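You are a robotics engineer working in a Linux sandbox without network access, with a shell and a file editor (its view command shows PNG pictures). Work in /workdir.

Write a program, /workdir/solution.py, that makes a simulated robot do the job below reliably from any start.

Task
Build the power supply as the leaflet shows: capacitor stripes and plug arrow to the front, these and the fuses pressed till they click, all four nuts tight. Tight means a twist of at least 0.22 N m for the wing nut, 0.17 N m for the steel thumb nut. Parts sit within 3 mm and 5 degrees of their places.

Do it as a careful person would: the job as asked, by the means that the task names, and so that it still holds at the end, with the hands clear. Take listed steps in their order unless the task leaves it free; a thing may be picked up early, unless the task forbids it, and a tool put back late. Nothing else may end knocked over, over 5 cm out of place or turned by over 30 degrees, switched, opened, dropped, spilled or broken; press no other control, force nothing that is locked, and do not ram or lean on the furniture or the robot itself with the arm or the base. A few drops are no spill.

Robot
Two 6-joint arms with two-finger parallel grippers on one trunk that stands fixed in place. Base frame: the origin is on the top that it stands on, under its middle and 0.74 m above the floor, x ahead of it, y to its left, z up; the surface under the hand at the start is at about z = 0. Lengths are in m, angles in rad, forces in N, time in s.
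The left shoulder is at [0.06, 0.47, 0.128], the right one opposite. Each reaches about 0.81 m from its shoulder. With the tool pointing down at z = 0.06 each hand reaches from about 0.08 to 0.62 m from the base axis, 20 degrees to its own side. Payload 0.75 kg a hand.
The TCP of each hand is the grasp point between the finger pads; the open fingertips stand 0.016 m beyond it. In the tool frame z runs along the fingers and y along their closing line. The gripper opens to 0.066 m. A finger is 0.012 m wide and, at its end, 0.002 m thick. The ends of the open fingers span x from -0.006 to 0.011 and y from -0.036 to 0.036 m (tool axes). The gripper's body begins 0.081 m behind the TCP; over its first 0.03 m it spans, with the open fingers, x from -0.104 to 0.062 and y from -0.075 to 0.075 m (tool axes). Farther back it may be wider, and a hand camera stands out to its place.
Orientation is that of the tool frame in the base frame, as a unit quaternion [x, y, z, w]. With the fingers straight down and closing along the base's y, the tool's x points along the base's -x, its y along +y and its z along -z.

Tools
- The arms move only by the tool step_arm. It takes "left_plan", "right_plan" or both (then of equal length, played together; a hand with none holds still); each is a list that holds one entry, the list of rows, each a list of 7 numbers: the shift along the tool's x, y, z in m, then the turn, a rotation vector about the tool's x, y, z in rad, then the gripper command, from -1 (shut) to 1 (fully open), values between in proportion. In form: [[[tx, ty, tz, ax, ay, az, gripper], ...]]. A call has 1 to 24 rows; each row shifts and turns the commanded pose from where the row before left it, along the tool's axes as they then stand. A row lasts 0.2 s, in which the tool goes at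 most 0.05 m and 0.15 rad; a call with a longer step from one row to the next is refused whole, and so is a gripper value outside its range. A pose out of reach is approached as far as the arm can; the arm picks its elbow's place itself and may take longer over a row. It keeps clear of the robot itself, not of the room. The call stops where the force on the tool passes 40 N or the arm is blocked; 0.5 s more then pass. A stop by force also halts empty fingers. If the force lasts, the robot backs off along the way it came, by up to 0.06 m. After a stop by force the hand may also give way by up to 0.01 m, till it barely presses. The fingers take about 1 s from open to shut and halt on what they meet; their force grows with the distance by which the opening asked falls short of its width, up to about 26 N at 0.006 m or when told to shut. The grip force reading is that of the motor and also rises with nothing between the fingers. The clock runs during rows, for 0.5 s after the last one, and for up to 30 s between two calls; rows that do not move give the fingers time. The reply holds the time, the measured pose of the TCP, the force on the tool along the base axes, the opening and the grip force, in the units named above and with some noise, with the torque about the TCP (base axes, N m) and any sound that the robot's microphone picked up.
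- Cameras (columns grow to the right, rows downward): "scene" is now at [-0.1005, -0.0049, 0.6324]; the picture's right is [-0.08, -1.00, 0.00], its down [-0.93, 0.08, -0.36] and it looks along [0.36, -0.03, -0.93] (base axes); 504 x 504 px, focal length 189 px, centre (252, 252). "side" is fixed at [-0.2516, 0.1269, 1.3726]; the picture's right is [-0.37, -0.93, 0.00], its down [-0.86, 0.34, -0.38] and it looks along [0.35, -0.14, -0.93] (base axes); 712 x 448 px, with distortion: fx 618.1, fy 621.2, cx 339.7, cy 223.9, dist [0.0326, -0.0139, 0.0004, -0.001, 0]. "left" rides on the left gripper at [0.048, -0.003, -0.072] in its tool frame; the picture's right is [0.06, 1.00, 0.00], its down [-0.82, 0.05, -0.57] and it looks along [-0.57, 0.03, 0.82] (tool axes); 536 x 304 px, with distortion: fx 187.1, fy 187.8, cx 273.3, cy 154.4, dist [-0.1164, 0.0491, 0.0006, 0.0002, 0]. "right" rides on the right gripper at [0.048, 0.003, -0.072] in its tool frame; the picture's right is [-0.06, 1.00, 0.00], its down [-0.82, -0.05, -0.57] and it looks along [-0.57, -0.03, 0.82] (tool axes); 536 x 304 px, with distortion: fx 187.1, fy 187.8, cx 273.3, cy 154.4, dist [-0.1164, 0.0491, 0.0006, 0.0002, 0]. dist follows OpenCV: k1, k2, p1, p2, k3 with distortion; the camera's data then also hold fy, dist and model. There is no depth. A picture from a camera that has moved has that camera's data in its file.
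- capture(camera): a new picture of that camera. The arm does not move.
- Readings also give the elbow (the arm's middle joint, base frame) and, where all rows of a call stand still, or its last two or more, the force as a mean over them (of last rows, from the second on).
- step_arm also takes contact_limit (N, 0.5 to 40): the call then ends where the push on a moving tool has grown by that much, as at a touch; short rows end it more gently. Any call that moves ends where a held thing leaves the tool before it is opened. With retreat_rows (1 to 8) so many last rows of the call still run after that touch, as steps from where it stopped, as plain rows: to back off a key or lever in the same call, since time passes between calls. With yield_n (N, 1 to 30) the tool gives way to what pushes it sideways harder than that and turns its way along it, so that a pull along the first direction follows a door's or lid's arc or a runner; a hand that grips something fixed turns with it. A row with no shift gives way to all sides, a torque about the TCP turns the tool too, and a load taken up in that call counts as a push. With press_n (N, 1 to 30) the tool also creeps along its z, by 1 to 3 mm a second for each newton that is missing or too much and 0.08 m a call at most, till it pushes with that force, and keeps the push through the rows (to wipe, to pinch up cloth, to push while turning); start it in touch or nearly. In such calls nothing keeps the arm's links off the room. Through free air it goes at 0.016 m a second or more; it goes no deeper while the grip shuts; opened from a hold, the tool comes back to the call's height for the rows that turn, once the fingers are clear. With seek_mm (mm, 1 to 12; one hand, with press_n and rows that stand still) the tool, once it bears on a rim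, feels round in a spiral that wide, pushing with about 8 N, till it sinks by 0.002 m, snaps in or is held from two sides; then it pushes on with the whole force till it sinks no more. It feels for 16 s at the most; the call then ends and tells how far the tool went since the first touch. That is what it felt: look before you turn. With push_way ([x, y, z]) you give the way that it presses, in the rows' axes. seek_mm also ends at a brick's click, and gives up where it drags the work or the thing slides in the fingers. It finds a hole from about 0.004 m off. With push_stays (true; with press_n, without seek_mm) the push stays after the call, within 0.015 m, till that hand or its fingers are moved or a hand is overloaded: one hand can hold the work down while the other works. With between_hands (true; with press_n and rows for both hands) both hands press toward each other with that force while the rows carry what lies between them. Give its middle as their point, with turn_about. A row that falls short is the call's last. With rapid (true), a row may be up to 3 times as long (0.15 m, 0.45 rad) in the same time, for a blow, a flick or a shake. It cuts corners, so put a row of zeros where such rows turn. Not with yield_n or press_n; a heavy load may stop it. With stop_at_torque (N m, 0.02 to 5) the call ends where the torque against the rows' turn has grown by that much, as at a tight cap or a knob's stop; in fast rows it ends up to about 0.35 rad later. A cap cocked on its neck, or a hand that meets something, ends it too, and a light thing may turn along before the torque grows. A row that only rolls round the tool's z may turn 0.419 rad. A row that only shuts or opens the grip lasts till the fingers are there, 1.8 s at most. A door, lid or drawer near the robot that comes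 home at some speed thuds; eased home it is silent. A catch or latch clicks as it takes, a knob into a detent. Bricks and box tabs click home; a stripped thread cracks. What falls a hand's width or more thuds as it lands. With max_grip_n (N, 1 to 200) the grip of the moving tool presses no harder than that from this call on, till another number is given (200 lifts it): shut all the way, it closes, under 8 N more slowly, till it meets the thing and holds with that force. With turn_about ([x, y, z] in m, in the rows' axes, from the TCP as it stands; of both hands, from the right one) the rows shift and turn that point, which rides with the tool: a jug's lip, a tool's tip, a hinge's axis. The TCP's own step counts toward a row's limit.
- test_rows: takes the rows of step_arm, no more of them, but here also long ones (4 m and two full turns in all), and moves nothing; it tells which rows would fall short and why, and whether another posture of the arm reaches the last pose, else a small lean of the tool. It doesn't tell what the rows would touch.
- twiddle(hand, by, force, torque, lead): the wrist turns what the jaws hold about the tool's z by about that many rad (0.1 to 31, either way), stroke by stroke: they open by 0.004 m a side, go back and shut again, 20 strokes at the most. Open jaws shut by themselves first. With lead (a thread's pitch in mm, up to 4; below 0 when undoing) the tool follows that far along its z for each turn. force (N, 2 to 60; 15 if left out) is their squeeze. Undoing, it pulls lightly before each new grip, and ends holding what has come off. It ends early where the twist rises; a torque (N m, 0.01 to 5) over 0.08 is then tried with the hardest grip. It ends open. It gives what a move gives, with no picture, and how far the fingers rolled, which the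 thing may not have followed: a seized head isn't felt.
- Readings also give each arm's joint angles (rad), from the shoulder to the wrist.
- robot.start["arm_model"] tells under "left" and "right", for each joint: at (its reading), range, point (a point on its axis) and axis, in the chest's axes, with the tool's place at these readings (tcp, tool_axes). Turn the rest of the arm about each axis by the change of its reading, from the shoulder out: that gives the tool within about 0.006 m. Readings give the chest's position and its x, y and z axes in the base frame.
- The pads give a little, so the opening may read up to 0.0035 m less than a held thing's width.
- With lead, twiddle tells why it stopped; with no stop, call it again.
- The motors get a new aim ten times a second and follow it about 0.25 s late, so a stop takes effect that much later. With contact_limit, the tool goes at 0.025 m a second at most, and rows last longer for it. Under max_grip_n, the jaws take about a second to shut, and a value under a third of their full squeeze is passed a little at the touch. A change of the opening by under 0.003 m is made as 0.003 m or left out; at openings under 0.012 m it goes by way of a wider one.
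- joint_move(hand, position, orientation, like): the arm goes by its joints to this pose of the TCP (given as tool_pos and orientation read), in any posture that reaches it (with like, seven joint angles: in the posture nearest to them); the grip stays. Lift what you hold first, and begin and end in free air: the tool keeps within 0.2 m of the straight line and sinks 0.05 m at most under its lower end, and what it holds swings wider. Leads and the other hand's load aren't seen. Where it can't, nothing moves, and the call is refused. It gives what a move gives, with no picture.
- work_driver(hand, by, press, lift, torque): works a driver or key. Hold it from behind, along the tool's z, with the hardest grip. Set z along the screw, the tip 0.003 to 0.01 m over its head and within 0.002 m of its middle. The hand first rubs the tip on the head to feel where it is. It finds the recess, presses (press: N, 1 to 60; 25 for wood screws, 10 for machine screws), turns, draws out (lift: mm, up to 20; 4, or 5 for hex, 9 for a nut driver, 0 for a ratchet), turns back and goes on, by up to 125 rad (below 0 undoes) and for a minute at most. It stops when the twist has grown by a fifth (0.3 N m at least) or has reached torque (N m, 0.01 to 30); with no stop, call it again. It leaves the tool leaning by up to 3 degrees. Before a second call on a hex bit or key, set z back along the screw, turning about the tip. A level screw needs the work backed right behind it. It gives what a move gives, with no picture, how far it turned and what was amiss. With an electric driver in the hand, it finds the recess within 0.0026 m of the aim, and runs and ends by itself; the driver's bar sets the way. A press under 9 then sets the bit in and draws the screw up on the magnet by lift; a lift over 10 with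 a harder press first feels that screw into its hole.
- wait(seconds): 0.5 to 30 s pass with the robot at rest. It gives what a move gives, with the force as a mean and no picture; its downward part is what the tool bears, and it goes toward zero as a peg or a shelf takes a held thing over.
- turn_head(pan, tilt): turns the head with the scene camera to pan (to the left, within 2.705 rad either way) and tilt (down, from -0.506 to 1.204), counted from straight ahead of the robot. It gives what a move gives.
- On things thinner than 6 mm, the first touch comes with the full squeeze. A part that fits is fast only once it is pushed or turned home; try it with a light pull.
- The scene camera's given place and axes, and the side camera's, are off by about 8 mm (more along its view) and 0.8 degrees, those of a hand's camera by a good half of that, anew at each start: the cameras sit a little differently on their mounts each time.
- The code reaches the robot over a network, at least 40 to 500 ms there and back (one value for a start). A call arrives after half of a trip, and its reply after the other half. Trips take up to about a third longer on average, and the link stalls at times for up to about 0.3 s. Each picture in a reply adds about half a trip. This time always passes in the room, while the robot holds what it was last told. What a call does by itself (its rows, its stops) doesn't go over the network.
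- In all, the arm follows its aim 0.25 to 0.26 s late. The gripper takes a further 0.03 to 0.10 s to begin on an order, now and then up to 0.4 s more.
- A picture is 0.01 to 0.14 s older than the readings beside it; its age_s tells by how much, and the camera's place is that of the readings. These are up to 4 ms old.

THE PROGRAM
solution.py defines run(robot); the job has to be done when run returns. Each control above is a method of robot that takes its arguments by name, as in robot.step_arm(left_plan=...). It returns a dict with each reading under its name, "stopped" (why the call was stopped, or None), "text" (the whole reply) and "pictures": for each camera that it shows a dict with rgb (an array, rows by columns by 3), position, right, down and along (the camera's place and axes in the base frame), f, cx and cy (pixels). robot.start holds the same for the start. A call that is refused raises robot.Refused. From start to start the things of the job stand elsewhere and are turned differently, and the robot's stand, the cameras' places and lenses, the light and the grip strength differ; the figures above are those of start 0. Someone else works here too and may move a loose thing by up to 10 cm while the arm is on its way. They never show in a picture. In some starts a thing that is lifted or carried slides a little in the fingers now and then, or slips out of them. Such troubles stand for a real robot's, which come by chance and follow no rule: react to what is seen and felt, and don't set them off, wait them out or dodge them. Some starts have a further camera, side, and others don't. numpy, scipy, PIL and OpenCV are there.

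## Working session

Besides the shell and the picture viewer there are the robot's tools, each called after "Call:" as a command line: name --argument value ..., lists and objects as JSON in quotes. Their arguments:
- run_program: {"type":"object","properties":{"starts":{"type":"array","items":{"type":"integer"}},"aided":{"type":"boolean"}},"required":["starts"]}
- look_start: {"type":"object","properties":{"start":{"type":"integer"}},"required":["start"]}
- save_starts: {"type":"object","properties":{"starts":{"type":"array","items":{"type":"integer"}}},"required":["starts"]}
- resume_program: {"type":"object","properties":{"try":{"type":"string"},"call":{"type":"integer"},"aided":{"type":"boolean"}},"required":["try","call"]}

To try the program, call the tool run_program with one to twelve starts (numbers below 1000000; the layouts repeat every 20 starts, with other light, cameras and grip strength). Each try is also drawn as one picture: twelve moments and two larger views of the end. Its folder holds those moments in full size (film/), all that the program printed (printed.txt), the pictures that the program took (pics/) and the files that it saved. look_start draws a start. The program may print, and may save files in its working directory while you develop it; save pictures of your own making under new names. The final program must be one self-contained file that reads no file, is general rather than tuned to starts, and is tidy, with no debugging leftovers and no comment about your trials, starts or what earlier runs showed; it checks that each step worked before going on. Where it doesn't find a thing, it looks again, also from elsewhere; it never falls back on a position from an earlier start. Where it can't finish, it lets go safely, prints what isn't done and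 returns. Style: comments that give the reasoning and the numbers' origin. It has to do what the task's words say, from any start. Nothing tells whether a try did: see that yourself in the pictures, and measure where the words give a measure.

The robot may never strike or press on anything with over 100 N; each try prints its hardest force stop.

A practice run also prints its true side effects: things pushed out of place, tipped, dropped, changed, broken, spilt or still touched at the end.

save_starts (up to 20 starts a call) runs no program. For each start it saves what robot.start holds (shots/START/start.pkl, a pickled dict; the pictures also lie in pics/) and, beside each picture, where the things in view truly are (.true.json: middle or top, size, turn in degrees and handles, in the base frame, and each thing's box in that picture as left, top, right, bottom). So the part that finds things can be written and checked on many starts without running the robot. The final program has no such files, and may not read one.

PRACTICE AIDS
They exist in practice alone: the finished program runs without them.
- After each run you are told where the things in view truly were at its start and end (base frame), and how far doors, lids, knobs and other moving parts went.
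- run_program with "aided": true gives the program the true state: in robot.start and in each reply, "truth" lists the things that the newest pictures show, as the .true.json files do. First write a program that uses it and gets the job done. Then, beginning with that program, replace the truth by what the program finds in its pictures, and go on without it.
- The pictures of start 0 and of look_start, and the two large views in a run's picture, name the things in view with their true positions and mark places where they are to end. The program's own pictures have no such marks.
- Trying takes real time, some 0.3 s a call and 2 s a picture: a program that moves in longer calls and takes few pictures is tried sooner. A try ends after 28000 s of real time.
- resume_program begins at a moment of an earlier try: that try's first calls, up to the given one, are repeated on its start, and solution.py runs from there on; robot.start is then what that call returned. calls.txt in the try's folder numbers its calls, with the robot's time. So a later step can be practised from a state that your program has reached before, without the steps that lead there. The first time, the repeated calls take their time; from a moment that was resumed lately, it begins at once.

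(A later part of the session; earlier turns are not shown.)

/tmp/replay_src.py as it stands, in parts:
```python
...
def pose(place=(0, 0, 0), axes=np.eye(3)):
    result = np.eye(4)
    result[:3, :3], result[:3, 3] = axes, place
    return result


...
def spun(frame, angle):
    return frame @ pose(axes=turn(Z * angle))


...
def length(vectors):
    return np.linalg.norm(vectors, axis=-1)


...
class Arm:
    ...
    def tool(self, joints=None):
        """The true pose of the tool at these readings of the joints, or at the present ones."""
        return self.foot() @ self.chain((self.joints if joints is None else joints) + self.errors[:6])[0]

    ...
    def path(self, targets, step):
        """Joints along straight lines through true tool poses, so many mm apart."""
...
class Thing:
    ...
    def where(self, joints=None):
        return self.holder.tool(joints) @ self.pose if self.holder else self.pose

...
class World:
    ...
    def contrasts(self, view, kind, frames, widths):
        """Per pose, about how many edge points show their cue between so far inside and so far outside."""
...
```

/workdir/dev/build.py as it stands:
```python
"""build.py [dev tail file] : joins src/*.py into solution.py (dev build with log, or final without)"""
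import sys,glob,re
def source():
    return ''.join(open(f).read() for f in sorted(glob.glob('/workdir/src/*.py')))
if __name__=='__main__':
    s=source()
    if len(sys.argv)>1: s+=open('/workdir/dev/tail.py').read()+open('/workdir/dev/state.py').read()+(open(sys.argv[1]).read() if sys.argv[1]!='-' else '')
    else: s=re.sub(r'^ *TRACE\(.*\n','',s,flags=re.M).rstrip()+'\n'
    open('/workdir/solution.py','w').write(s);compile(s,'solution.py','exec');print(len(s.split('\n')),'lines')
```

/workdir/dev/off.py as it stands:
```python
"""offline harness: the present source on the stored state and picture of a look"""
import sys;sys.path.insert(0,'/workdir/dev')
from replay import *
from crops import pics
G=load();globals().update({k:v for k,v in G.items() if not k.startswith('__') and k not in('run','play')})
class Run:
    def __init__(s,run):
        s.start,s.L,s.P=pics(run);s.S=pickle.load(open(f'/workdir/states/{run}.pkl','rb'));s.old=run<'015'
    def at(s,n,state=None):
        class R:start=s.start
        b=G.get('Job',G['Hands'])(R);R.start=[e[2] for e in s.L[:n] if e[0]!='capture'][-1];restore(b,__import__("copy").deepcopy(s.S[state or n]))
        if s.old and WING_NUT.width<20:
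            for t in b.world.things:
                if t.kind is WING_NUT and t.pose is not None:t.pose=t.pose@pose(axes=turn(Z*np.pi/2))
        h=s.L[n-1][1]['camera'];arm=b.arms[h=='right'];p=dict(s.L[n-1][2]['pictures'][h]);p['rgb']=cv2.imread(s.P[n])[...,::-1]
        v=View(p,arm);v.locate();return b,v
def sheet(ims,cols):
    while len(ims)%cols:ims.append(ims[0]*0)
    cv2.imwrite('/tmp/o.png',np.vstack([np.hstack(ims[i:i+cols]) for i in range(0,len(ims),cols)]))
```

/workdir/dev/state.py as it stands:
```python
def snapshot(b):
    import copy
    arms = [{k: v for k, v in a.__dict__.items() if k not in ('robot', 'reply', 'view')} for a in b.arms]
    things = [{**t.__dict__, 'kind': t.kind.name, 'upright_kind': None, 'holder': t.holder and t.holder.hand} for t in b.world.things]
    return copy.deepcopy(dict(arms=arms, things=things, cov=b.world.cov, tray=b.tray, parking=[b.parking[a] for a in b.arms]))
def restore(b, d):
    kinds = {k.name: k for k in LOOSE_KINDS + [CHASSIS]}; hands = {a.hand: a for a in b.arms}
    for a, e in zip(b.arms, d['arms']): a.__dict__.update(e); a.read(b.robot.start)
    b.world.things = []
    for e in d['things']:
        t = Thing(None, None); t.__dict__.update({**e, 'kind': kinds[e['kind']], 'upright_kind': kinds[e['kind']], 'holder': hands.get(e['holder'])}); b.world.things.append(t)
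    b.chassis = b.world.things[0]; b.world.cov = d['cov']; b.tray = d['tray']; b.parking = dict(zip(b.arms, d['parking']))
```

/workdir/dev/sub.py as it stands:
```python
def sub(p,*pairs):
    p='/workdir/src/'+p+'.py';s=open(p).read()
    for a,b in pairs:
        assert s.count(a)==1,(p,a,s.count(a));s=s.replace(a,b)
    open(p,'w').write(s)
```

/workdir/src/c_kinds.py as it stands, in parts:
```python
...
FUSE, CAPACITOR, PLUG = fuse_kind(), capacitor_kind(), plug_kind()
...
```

View /tmp/o.png

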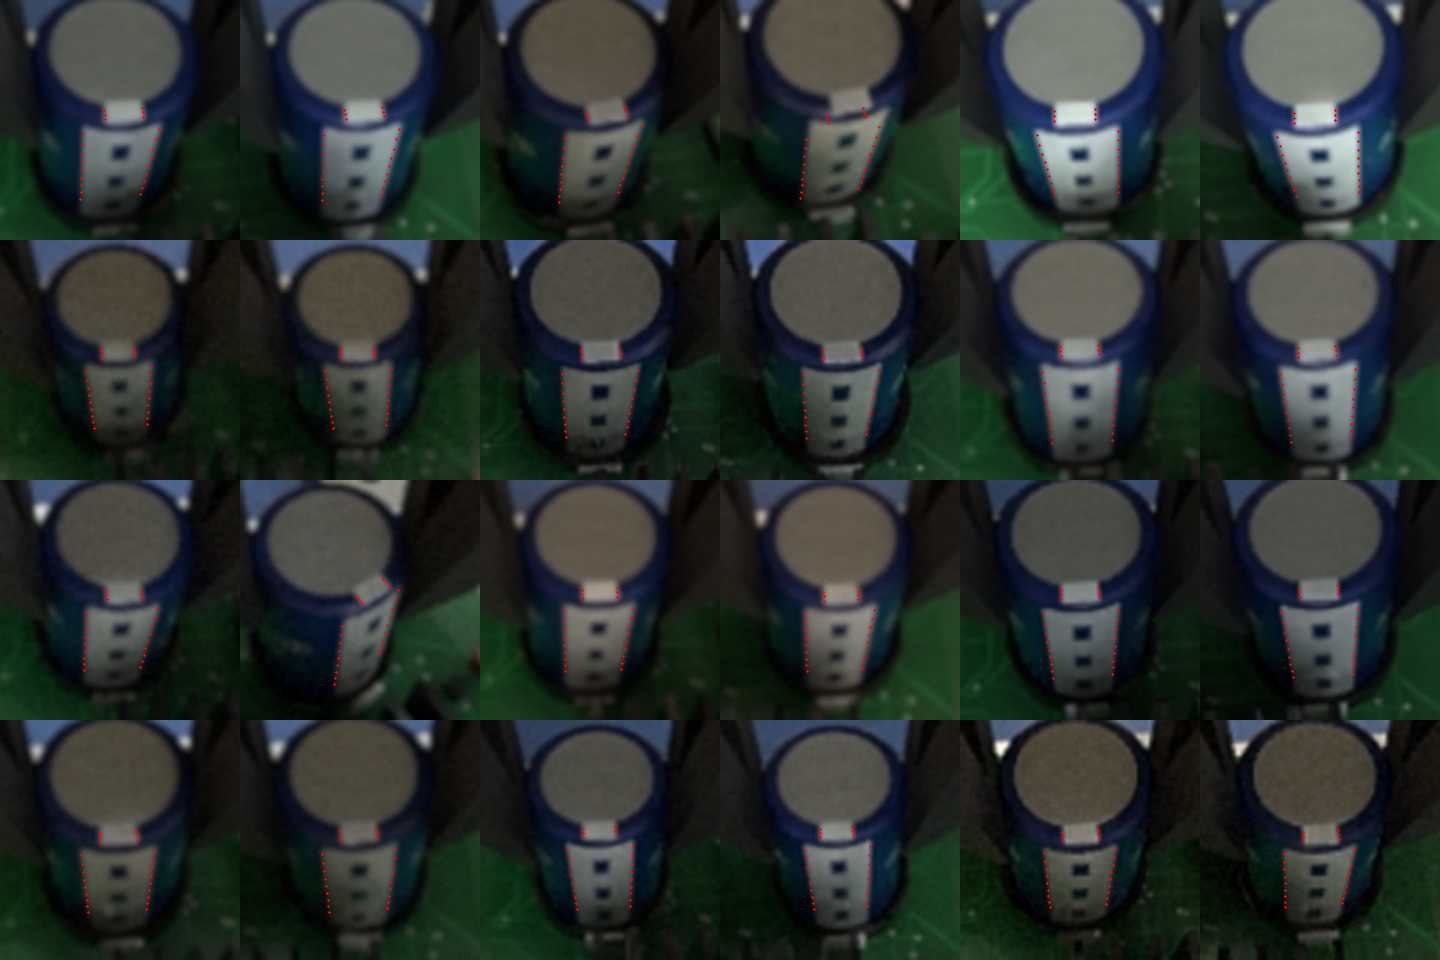

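```bash
cd /workdir && export OMP_NUM_THREADS=1 OPENBLAS_NUM_THREADS=1 && cat > /tmp/t.py <<'EOF'
import sys,re;sys.path.insert(0,'/workdir/dev')
from off import *
for s in range(87,99):
    run=f'029_start{s}';R=Run(run);ns=[];cur=''
    for l in open(f'/workdir/runs/{run}/said.txt'):
        if '=====' in l:cur=l.split()[-1]
        if cur=='capacitor' and ('  confirm' in l):ns.append(int(l[1:].split()[0]))
    out=[]
    for n in ns[1::2]:
        b,v=R.at(n);t=min([t for t in b.world.things if t.kind is CAPACITOR and t.pose is not None],key=lambda t:length(t.pose[:2,3]-v.arm.tool(v.joints)[:2,3]));F=t.where(v.joints)
        def lead(F):
            c=b.world.contrasts(v,CAPACITOR,np.array([spun(F,a) for a in (0,*np.linspace(-.7,.7,14))]),1.3);return c[0]-np.median(c)
        wrong={a:lead(spun(F,np.radians(a))) for a in range(20,341,5)};w=max(wrong,key=wrong.get)
        out.append(f'right {lead(F):.1f} wrong {wrong[w]:.1f}@{w}')
    print(s,*out,flush=True)
EOF
python3 /tmp/t.py; sed -n 215,270p src/c_kinds.py; cat dev/mock.py | head -60
```

```text
87 right 24.9 wrong 6.7@200 right 24.5 wrong 6.7@200
88 right 24.7 wrong 5.3@200 right 25.6 wrong 7.3@200
89 right 24.9 wrong 6.3@150 right 26.0 wrong 5.6@225
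90 right 24.2 wrong 5.8@135 right 24.8 wrong 5.8@215
91 right 25.2 wrong 4.6@285 right 26.1 wrong 5.4@60
92 right 25.3 wrong 6.3@145 right 25.7 wrong 6.1@210
93 right 24.7 wrong 6.4@135 right -0.5 wrong 19.4@30
94 right 23.2 wrong 7.6@210 right 24.2 wrong 5.4@140
95 right 25.1 wrong 6.1@65 right 26.1 wrong 5.8@145
96 right 23.5 wrong 4.3@215 right 24.8 wrong 4.9@210
97 right 25.2 wrong 6.2@70 right 27.1 wrong 5.4@70
98 right 26.6 wrong 5.1@60 right 24.7 wrong 6.9@60

def lying_kind(upright, radius, period, cue, contrast, mirrors=(), hub=0.0):
    """A round part on its side, with its top toward +x. Ends of bare metal mirror the tray, and so don't show."""
    half, axis = upright.face / 2, radius * Z
    body = patch(half - hub / 2 - 1, radius - 2, (hub / 2, 0))
    # Spacers stand in a group and may fall against each other, so their opposite sides count together.
    around = [patch(*size, *np.outer(signs, place)) for signs in ([(1, -1)] if upright is SPACER else [1, -1])
              for size, place in (((half, 1), (0, 1.25 * radius + 0.5)), ((1, radius), (half + 3, 0)))]
    kind = Kind(upright.name, 1, [0], np.hypot(half, radius), period, upright.width, radius - 4.5, radius,
                [(cue, body, region, contrast) for region in around])
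    for end, x in ((1, half), (-1, hub - half)):
        kind.arc(axis + x * X, radius, end * X, cue, ANY if end in mirrors else FAR)
        if end not in mirrors:
            kind.arc(axis + x * X, -radius, end * X, cue, NEAR)
    if hub:
        kind.arc(axis - half * X, 5.5, -X, cue)
    kind.rod(axis + (hub - half + 1) * X, axis + (half - 1) * X, radius, cue)
    kind.box(hub / 2, 0, half - hub / 2, 0.2 * radius, 0, 2 * radius)
    kind.box(hub / 2, 0, half - hub / 2, 0.7 * radius, 0.3 * radius, 1.7 * radius)
    return kind


CHASSIS, BOARD, TRANSFORMER = chassis_kind(), board_kind(), transformer_kind()
PAD, DISC = washer_kind("pad", 26, RED, 1.2), washer_kind("clamp disc", 23, YELLOW, 0.9)
WING_NUT, THUMB_NUT, SPACER = wing_nut_kind(), thumb_nut_kind(), spacer_kind()
FUSE, CAPACITOR, PLUG = fuse_kind(), capacitor_kind(), plug_kind()
# Only these parts tip over when they fall. Each way to lie leads to another by a quarter turn back about y.
NUT_ON_EDGE = lying_kind(THUMB_NUT, 11.4, 2 * np.pi, WARM, 0.7, mirrors=(1, -1), hub=4.3)
RIGHTED = {flipped_nut_kind(): NUT_ON_EDGE,
           NUT_ON_EDGE: THUMB_NUT,
           lying_kind(SPACER, 6.5, np.pi, WARM, 0.7): SPACER,
           lying_kind(CAPACITOR, 12.4, 2 * np.pi, VIOLET, 0.2, mirrors=(1,)): CAPACITOR}
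# The most telling kinds are searched first, and their places are then ruled out for the others.
LOOSE_KINDS = [BOARD, TRANSFORMER, PAD, DISC, PLUG, THUMB_NUT, CAPACITOR, WING_NUT, SPACER, FUSE]

# A finger as its hand's camera sees it, in the tool's frame with y counted from its inner face.
FINGER_OUTLINE = np.array([[-34, 9, -66], [-19.7, 5.3, -30.7], [-1.8, 0.4, 17.1], [6.6, 1.5, 18.2],
                           [14.3, 17.8, -18], [20.5, 25, -36], [22, 90, -36], [-34, 90, -66]])
TIP = 16.0  # the fingertips stand so far beyond the TCP

"""mock.py SEED [trouble rate]: the job's logic on a crude stand-in for the robot (catches Python errors only)"""
import sys;sys.path.insert(0,'/workdir/dev')
from surv import *
rng=np.random.default_rng(int(sys.argv[1]));RATE=float(sys.argv[2])
START=pickle.load(open('/workdir/runs/013_start3/log.pkl','rb'))[0]
ERROR_SPREAD*=1e-3
class T:
    def __init__(s,k,q):s.kind=k;s.pose=pose(q[:3],turn(Z*np.radians(q[3] if len(q)>3 else 0)));s.turned=0;s.clicked=False
TH=[T(CHASSIS,(266,-15,14))]+[T(k,q) for k in LOOSE_KINDS for q in TRUE[k.name]]
def rest(t,p):
    for s in leaflet():
        f=(TH[0] if s.base is CHASSIS else TH[1]).pose@s.place
        if s.kind is t.kind and length(f[:2,3]-p[:2])<8:
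            if length(f[:2,3]-p[:2])>2 and t.pose[2,3]>f[2,3]+s.entry-.5:return f[2,3]+s.entry
            return f[2,3]+(5.5*max(1-t.turned/38,0) if t.kind in TIGHT else PUSH_FITS[t.kind][0]*(not t.clicked) if t.kind in PUSH_FITS else 0)
    return FLOOR+t.kind.rests[0 if any(length(p[:2]-q[:2])<4 for q in TRUE[t.kind.name]) else -1]
class Fake:
    start=START
    class Refused(Exception):pass
    def __init__(s):
        s.A={h:Arm(s,h) for h in('left','right')};s.o=dict(START);s.o['pictures']={};s.t=0
        for h,a in s.A.items():a.cmd=a.chain(a.aim)[0];a.cam=inverse(a.told)@View(START['pictures'][h]).told;a.held=None
    def step_arm(s,stop_at_torque=None,**k):
        (h,(rows,)),=k.items();h=h[:-5];a=s.A[h];o=dict(s.o);o['stopped']=None;tq=0.04;assert 0<len(rows)<=24
        for r in rows:
            r=np.array(r);roll=not r[:5].any();assert length(r[:3])<=.05 and length(r[3:6])<=(.419 if roll else .15) and abs(r[6])<=1
            s.t+=.2;a.cmd=nudged(a.cmd,np.r_[r[:3]*1000,r[3:6]]);q=a.solve(a.cmd,a.joints);sag,fr=a.lag(q);a.joints=np.clip(a.joints,q-sag-fr,q-sag+fr);assert abs(a.joints[5])<3.05
            F=a.tool();want=(r[6]+1)*33;near=[t for t in TH[1:] if length(t.pose[:2,3]-F[:2,3])<6 and F[2,3]-TIP<t.pose[2,3]+t.kind.top];near.sort(key=lambda t:-t.pose[2,3]);t=a.held;over=0
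            if t and want>a.opening:t.pose[2,3]=rest(t,t.pose[:3,3]);a.held=None
            elif t:
                P=F@a.rel;over=rest(t,P[:3,3])-P[2,3];on=t.kind in TIGHT and abs(P[1,3])<130 and (over>-.1 or t.turned)
                if on and roll:
                    t.turned=max(t.turned+r[5],0);tq+=max(t.turned-38,0)*.6
                    if stop_at_torque and tq>.16:o['stopped']='torque';a.cmd=F;break
                if t.turned:t.pose[2,3]=rest(t,t.pose[:3,3])
                else:t.pose=raised(P,max(over,0))
                if over<-8 and abs(P[1,3]+15)>150 and rng.random()<RATE/10:
                    if rng.random()<.5:a.opening-=2.5
                    else:t.pose[2,3]=rest(t,P[:3,3]);a.held=None;a.opening=0;o['stopped']='left';a.cmd=F;break
            elif near and want<near[0].kind.width<a.opening:a.held=near[0];a.rel=inverse(F)@near[0].pose;a.rel[1,3]=0;a.opening=near[0].kind.width-1.2
            elif near and a.opening<1:t=near[0];over=t.pose[2,3]+t.kind.top+TIP-F[2,3]
            if not a.held:a.opening=want
            if over>0:
                J=a.jacobian(a.joints,F[:3,3])[2];a.joints=a.joints+J/STIFFNESS*over/(J@(J/STIFFNESS))
                if a.held and not t.turned:t.pose=a.tool()@a.rel
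                if t.kind in PUSH_FITS and over>6 and not t.clicked and rng.random()<.25-RATE*.6:t.clicked=True;o['heard']='snap'
        F=a.tool();s.t+=.9
        u={'time_s':s.t,h+'_tool_pos':F[:3,3]/1000,h+'_orientation':Rotation.from_matrix(F[:3,:3]).as_quat(),h+'_joint angles':np.insert(a.joints,2,0),h+'_grip_width':a.opening/1000,h+'_contact_force':[0,0,8 if over>0 else 0],h+'_torque':[0,0,tq+rng.normal()*.02]};s.o.update(u);o.update(u);o['text']='time_s';return o
    def capture(s,camera):
        a=s.A[camera];F=a.tool()@a.cam;s.t+=.6
        return dict(text='',pictures={camera:{**START['pictures'][camera],'position':F[:3,3]/1000,'right':F[:3,0],'down':F[:3,1],'along':F[:3,2]}})
def nearest(kind,f):return min((t for t in TH if t.kind is kind),key=lambda t:length(t.pose[:3,3]-f[:3,3]))
def sight(w,view,kind,f,prior,solids):
    if length(w.camera(view)[:3,3]-f[:3,3])>200+2.5*kind.radius:return None
    t=nearest(kind,f)
    if kind.radius<30 and 25<length(view.arm.tool()[:3,3]-t.pose[:3,3])<75 and abs(f[1,3]+15)>150 and t.pose[2,3]<17 and rng.random()<RATE/5:t.pose[:2,3]+=(14,14);t.pose[2,3]=rest(t,t.pose[:3,3])
    d=carry(inverse(f),t.pose[:3,3]);I=np.diag([4,4,4,1,1,1e4*(kind is CHASSIS)])
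    return Sight(np.linalg.solve(I+np.linalg.inv(prior),I@np.r_[d,0,0,wrapped(heading(t.pose)-heading(f))]),I,40*(length(d)<8+kind.radius/5),40)
World.sight=sight
World.matches=lambda w,v,t,F:np.array([.5*np.exp(-length(nearest(t.kind,f).pose[:3,3]-f[:3,3])**2/4) for f in F])
```

```bash
cd /workdir && export OMP_NUM_THREADS=1 OPENBLAS_NUM_THREADS=1 && python3 - <<'EOF'
import sys;sys.path.insert(0,'/workdir/dev')
from sub import sub
sub('h_hands',("np.median(counts) + 10:  # its two edges have 18 points","np.median(counts) + 12:  # half of the edge points of the stripe and its notch"))
EOF
tail -n +60 dev/mock.py; sed -i 's/^World.sight=sight$/World.sight=sight\nWorld.contrasts=lambda w,v,k,F,x:np.eye(len(F))[0]*20*(rng.random()>RATE)/' dev/mock.py
python3 dev/build.py && awk 'length>120' solution.py; grep -c TRACE solution.py; python3 -m pyflakes solution.py 2>&1 | head; python3 dev/mock.py 1 0.3 2>&1 | tail -15
```

```text
World.matches=lambda w,v,t,F:np.array([.5*np.exp(-length(nearest(t.kind,f).pose[:3,3]-f[:3,3])**2/4) for f in F])
World.tumbled=lambda w,v,k,f:f
World.candidates=lambda w,views,kind,area,h,n,l=0:[(1,t.pose.copy()) for t in TH if t.kind is kind and abs(t.pose[2,3]-h)<2 and (t.pose[:2,3]>area.min(0)-2).all() and (t.pose[:2,3]<area.max(0)+2).all()]
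G['run'](Fake());open('/tmp/said.txt','w').write('\n'.join(SAID))
if 'Traceback' in ''.join(SAID):print([s for s in SAID if 'Traceback' in s][0][-1200:])
1941 lines
0
python3.13: No module named pyflakes
end 913 1543.80000000012 24
[911 1538s] STOPPED Traceback (most recent call last):
  File "/tmp/replay_src.py", line 1958, in run
    job.build()
    ~~~~~~~~~^^
  File "/tmp/replay_src.py", line 1681, in build
    self.mount(next(t for t in self.world.things if t.kind is self.seats[0].kind and not t.mounted))
    ~~~~~~~~~~^^^^^^^^^^^^^^^^^^^^^^^^^^^^^^^^^^^^^^^^^^^^^^^^^^^^^^^^^^^^^^^^^^^^^^^^^^^^^^^^^^^^^^
  File "/tmp/replay_src.py", line 1691, in mount
    self.find(thing)
    ~~~~~~~~~^^^^^^^
  File "/tmp/replay_src.py", line 1344, in find
    raise Failed(f"the {thing.kind.name} was not found")
solution.Failed: the capacitor was not found
```

```bash
cd /workdir && export OMP_NUM_THREADS=1 OPENBLAS_NUM_THREADS=1 && grep -A40 "===== capacitor" /tmp/said.txt | cut -c1-150 | head -50; python3 dev/mock.py 2 0.2 2>&1 | tail -3; grep -n "stripe\|FIND cap" /tmp/said.txt
```

```text
[829 1405s] ===== capacitor
[829 1405s]   grip 0.0 [0. 0. 0.] 15.39 1.79
[832 1411s]   confirm True 0.5
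[832 1411s]   approach 0 [ -0.01  -0.1  -35.48]
[834 1414s]   approach 1 [-0.02 -0.1   0.01]
[834 1414s]   confirm True 0.5
[834 1414s]   stripe 20.0
[836 1416s]   taken 23.8 [ 1.52  0.   39.99] [ 1.52  0.   39.99]
[838 1419s]   height capacitor 0.0 0.5 0.5
[838 1419s]   twist -180.0 [ 1.52 -0.   39.99]
[838 1419s]   lifted 23.8 [ 1.53 -0.   39.99] [ 0. -0.  0.]
[841 1424s]   height capacitor 0.0 0.5 0.5
[841 1424s]   twist -180.0 [ 1.52  0.   39.99]
[843 1427s]   height capacitor 0.0 0.5 0.5
[843 1427s]   twist -180.0 [ 1.52  0.   39.99]
[843 1427s]   over True [ 0.19 -0.09  8.52]
[844 1429s]   lower 0 [ 0.19 -0.1   4.52] [0. 0. 0.] 
[845 1430s]   lower 0 [0.35 0.19 1.27] [0. 0. 8.] 
[846 1430s]   height capacitor 0.0 0.5 0.5
[846 1430s]   twist -180.0 [ 1.52  0.   39.99]
[847 1432s]   bear 10 [0.37 0.27 1.32] [0. 0. 8.]
[848 1434s]   bear 15 [-0.19 -0.79  1.36] [0. 0. 8.]
[849 1436s]   bear 20 [ -3.18  -6.29 -21.19] [0. 0. 0.]
[851 1437s]   height capacitor 0.0 0.5 0.5
[851 1437s]   twist -180.0 [ 1.52  0.   39.99]
[853 1440s]   left False 0.0 0.0 [-0.  -0.   1.1]
[863 1457s]   grip 0.0 [0. 0. 0.] 16.0 1.28
[865 1458s]   confirm False 0.0
[865 1458s]   approach 0 [ -0.5   -0.27 -35.53]
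[867 1461s]   approach 1 [-0.49 -0.28  0.04]
[867 1461s]   confirm False 0.0
[868 1463s] MISHAP the fingers missed the capacitor
[869 1465s] free hand 0.0
[878 1480s] FIND capacitor False [296.51 -31.12  30.9 ] False
[886 1494s] FIND capacitor False [ 254.   -208.98  116.  ] False
[894 1507s] FIND capacitor False [ 246.  -338.3  184. ] False
[903 1523s] FIND capacitor False [254.  177.5 116. ] False
[911 1538s] FIND capacitor False [246.   305.84 184.  ] False
[911 1538s] STOPPED Traceback (most recent call last):
  File "/tmp/replay_src.py", line 1958, in run
    job.build()
    raise Failed(f"the {thing.kind.name} was not found")
solution.Failed: the plug was not found

502:[768 1292s]   stripe 20.0
524:[789 1323s]   stripe 0.0
525:[789 1323s] MISHAP the capacitor's stripe is not where it seemed to be
527:[799 1340s] FIND capacitor False [ 337. -228.    5.] (array([ 337., -228.,    5.]), array([  0.,   0., -25.]))
533:[803 1347s]   stripe 20.0
```

```bash
cd /workdir && python3 dev/build.py && cp solution.py keep/solution_031.py && rm -rf keep/src_031 && cp -r src keep/src_031 && diff keep/solution_030.py solution.py
```

```text
1941 lines
329,330c329
<         for end, side in ((15.9, FAR), (16.5, NEAR)):  # the near end shows its face, and so looks longer
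<             kind.line((sign * end, -1.2, 2.8), (sign * end, 1.2, 2.8), sign * X, LIGHT, side)
---
>         kind.line((sign * 16, -1.2, 2.8), (sign * 16, 1.2, 2.8), sign * X, LIGHT)
345a345
>         kind.line((-10.2, sign * 2.6, 40), (-11.6, sign * 2.6, 40), sign * Y, LIGHT)  # its notch in the rim
1080a1081
> FITTED = spread(2.0, 0.3, 0.002, 0.06)
1152c1153
<                 world.reset(thing.slot, JUST_FOUND)
---
>                 world.reset(thing.slot, FITTED)
1205a1207
>                 deviations = deviations if deviations is TUMBLED else FITTED
1235c1237
< MID_PAD, MID_TIP, NEAR_AXIS = 1.5, 2.0, 0.7
---
> MID_PAD, MID_TIP, NEAR_AXIS = 1.5, 2.2, 0.7
1425a1428,1435
>     def confirm_stripe(self, thing):
>         """Makes sure that a capacitor's stripe faces the camera: from afar, its minus signs can pass for its edge."""
>         frames = np.array([spun(thing.pose, spin) for spin in (0, *np.linspace(-0.7, 0.7, 14))])
>         counts = self.world.contrasts(self.view, CAPACITOR, frames, 1.3)
>         if counts[0] < np.median(counts) + 12:  # half of the edge points of the stripe and its notch
>             thing.lose()
>             raise Failed("the capacitor's stripe is not where it seemed to be")
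> 
1441c1451
<             return max(there) + self.grip_merit(grip, thing) - 6 * (kind is CAPACITOR and abs(np.sin(grip.spin)) > 0.1)
---
>             return max(there) + self.grip_merit(grip, thing) - 8 * (kind is CAPACITOR) * abs(wrapped(grip.spin)) ** 0.3
1443c1453
<         # A capacitor can be taken from any side, though best with its stripe clear of the fingers.
---
>         # A capacitor can be taken from any side, though best with its stripe toward the camera.
1460a1471,1472
>         if kind is CAPACITOR and grip.spin == 0 and not thing.mounted:
>             self.confirm_stripe(thing)
```

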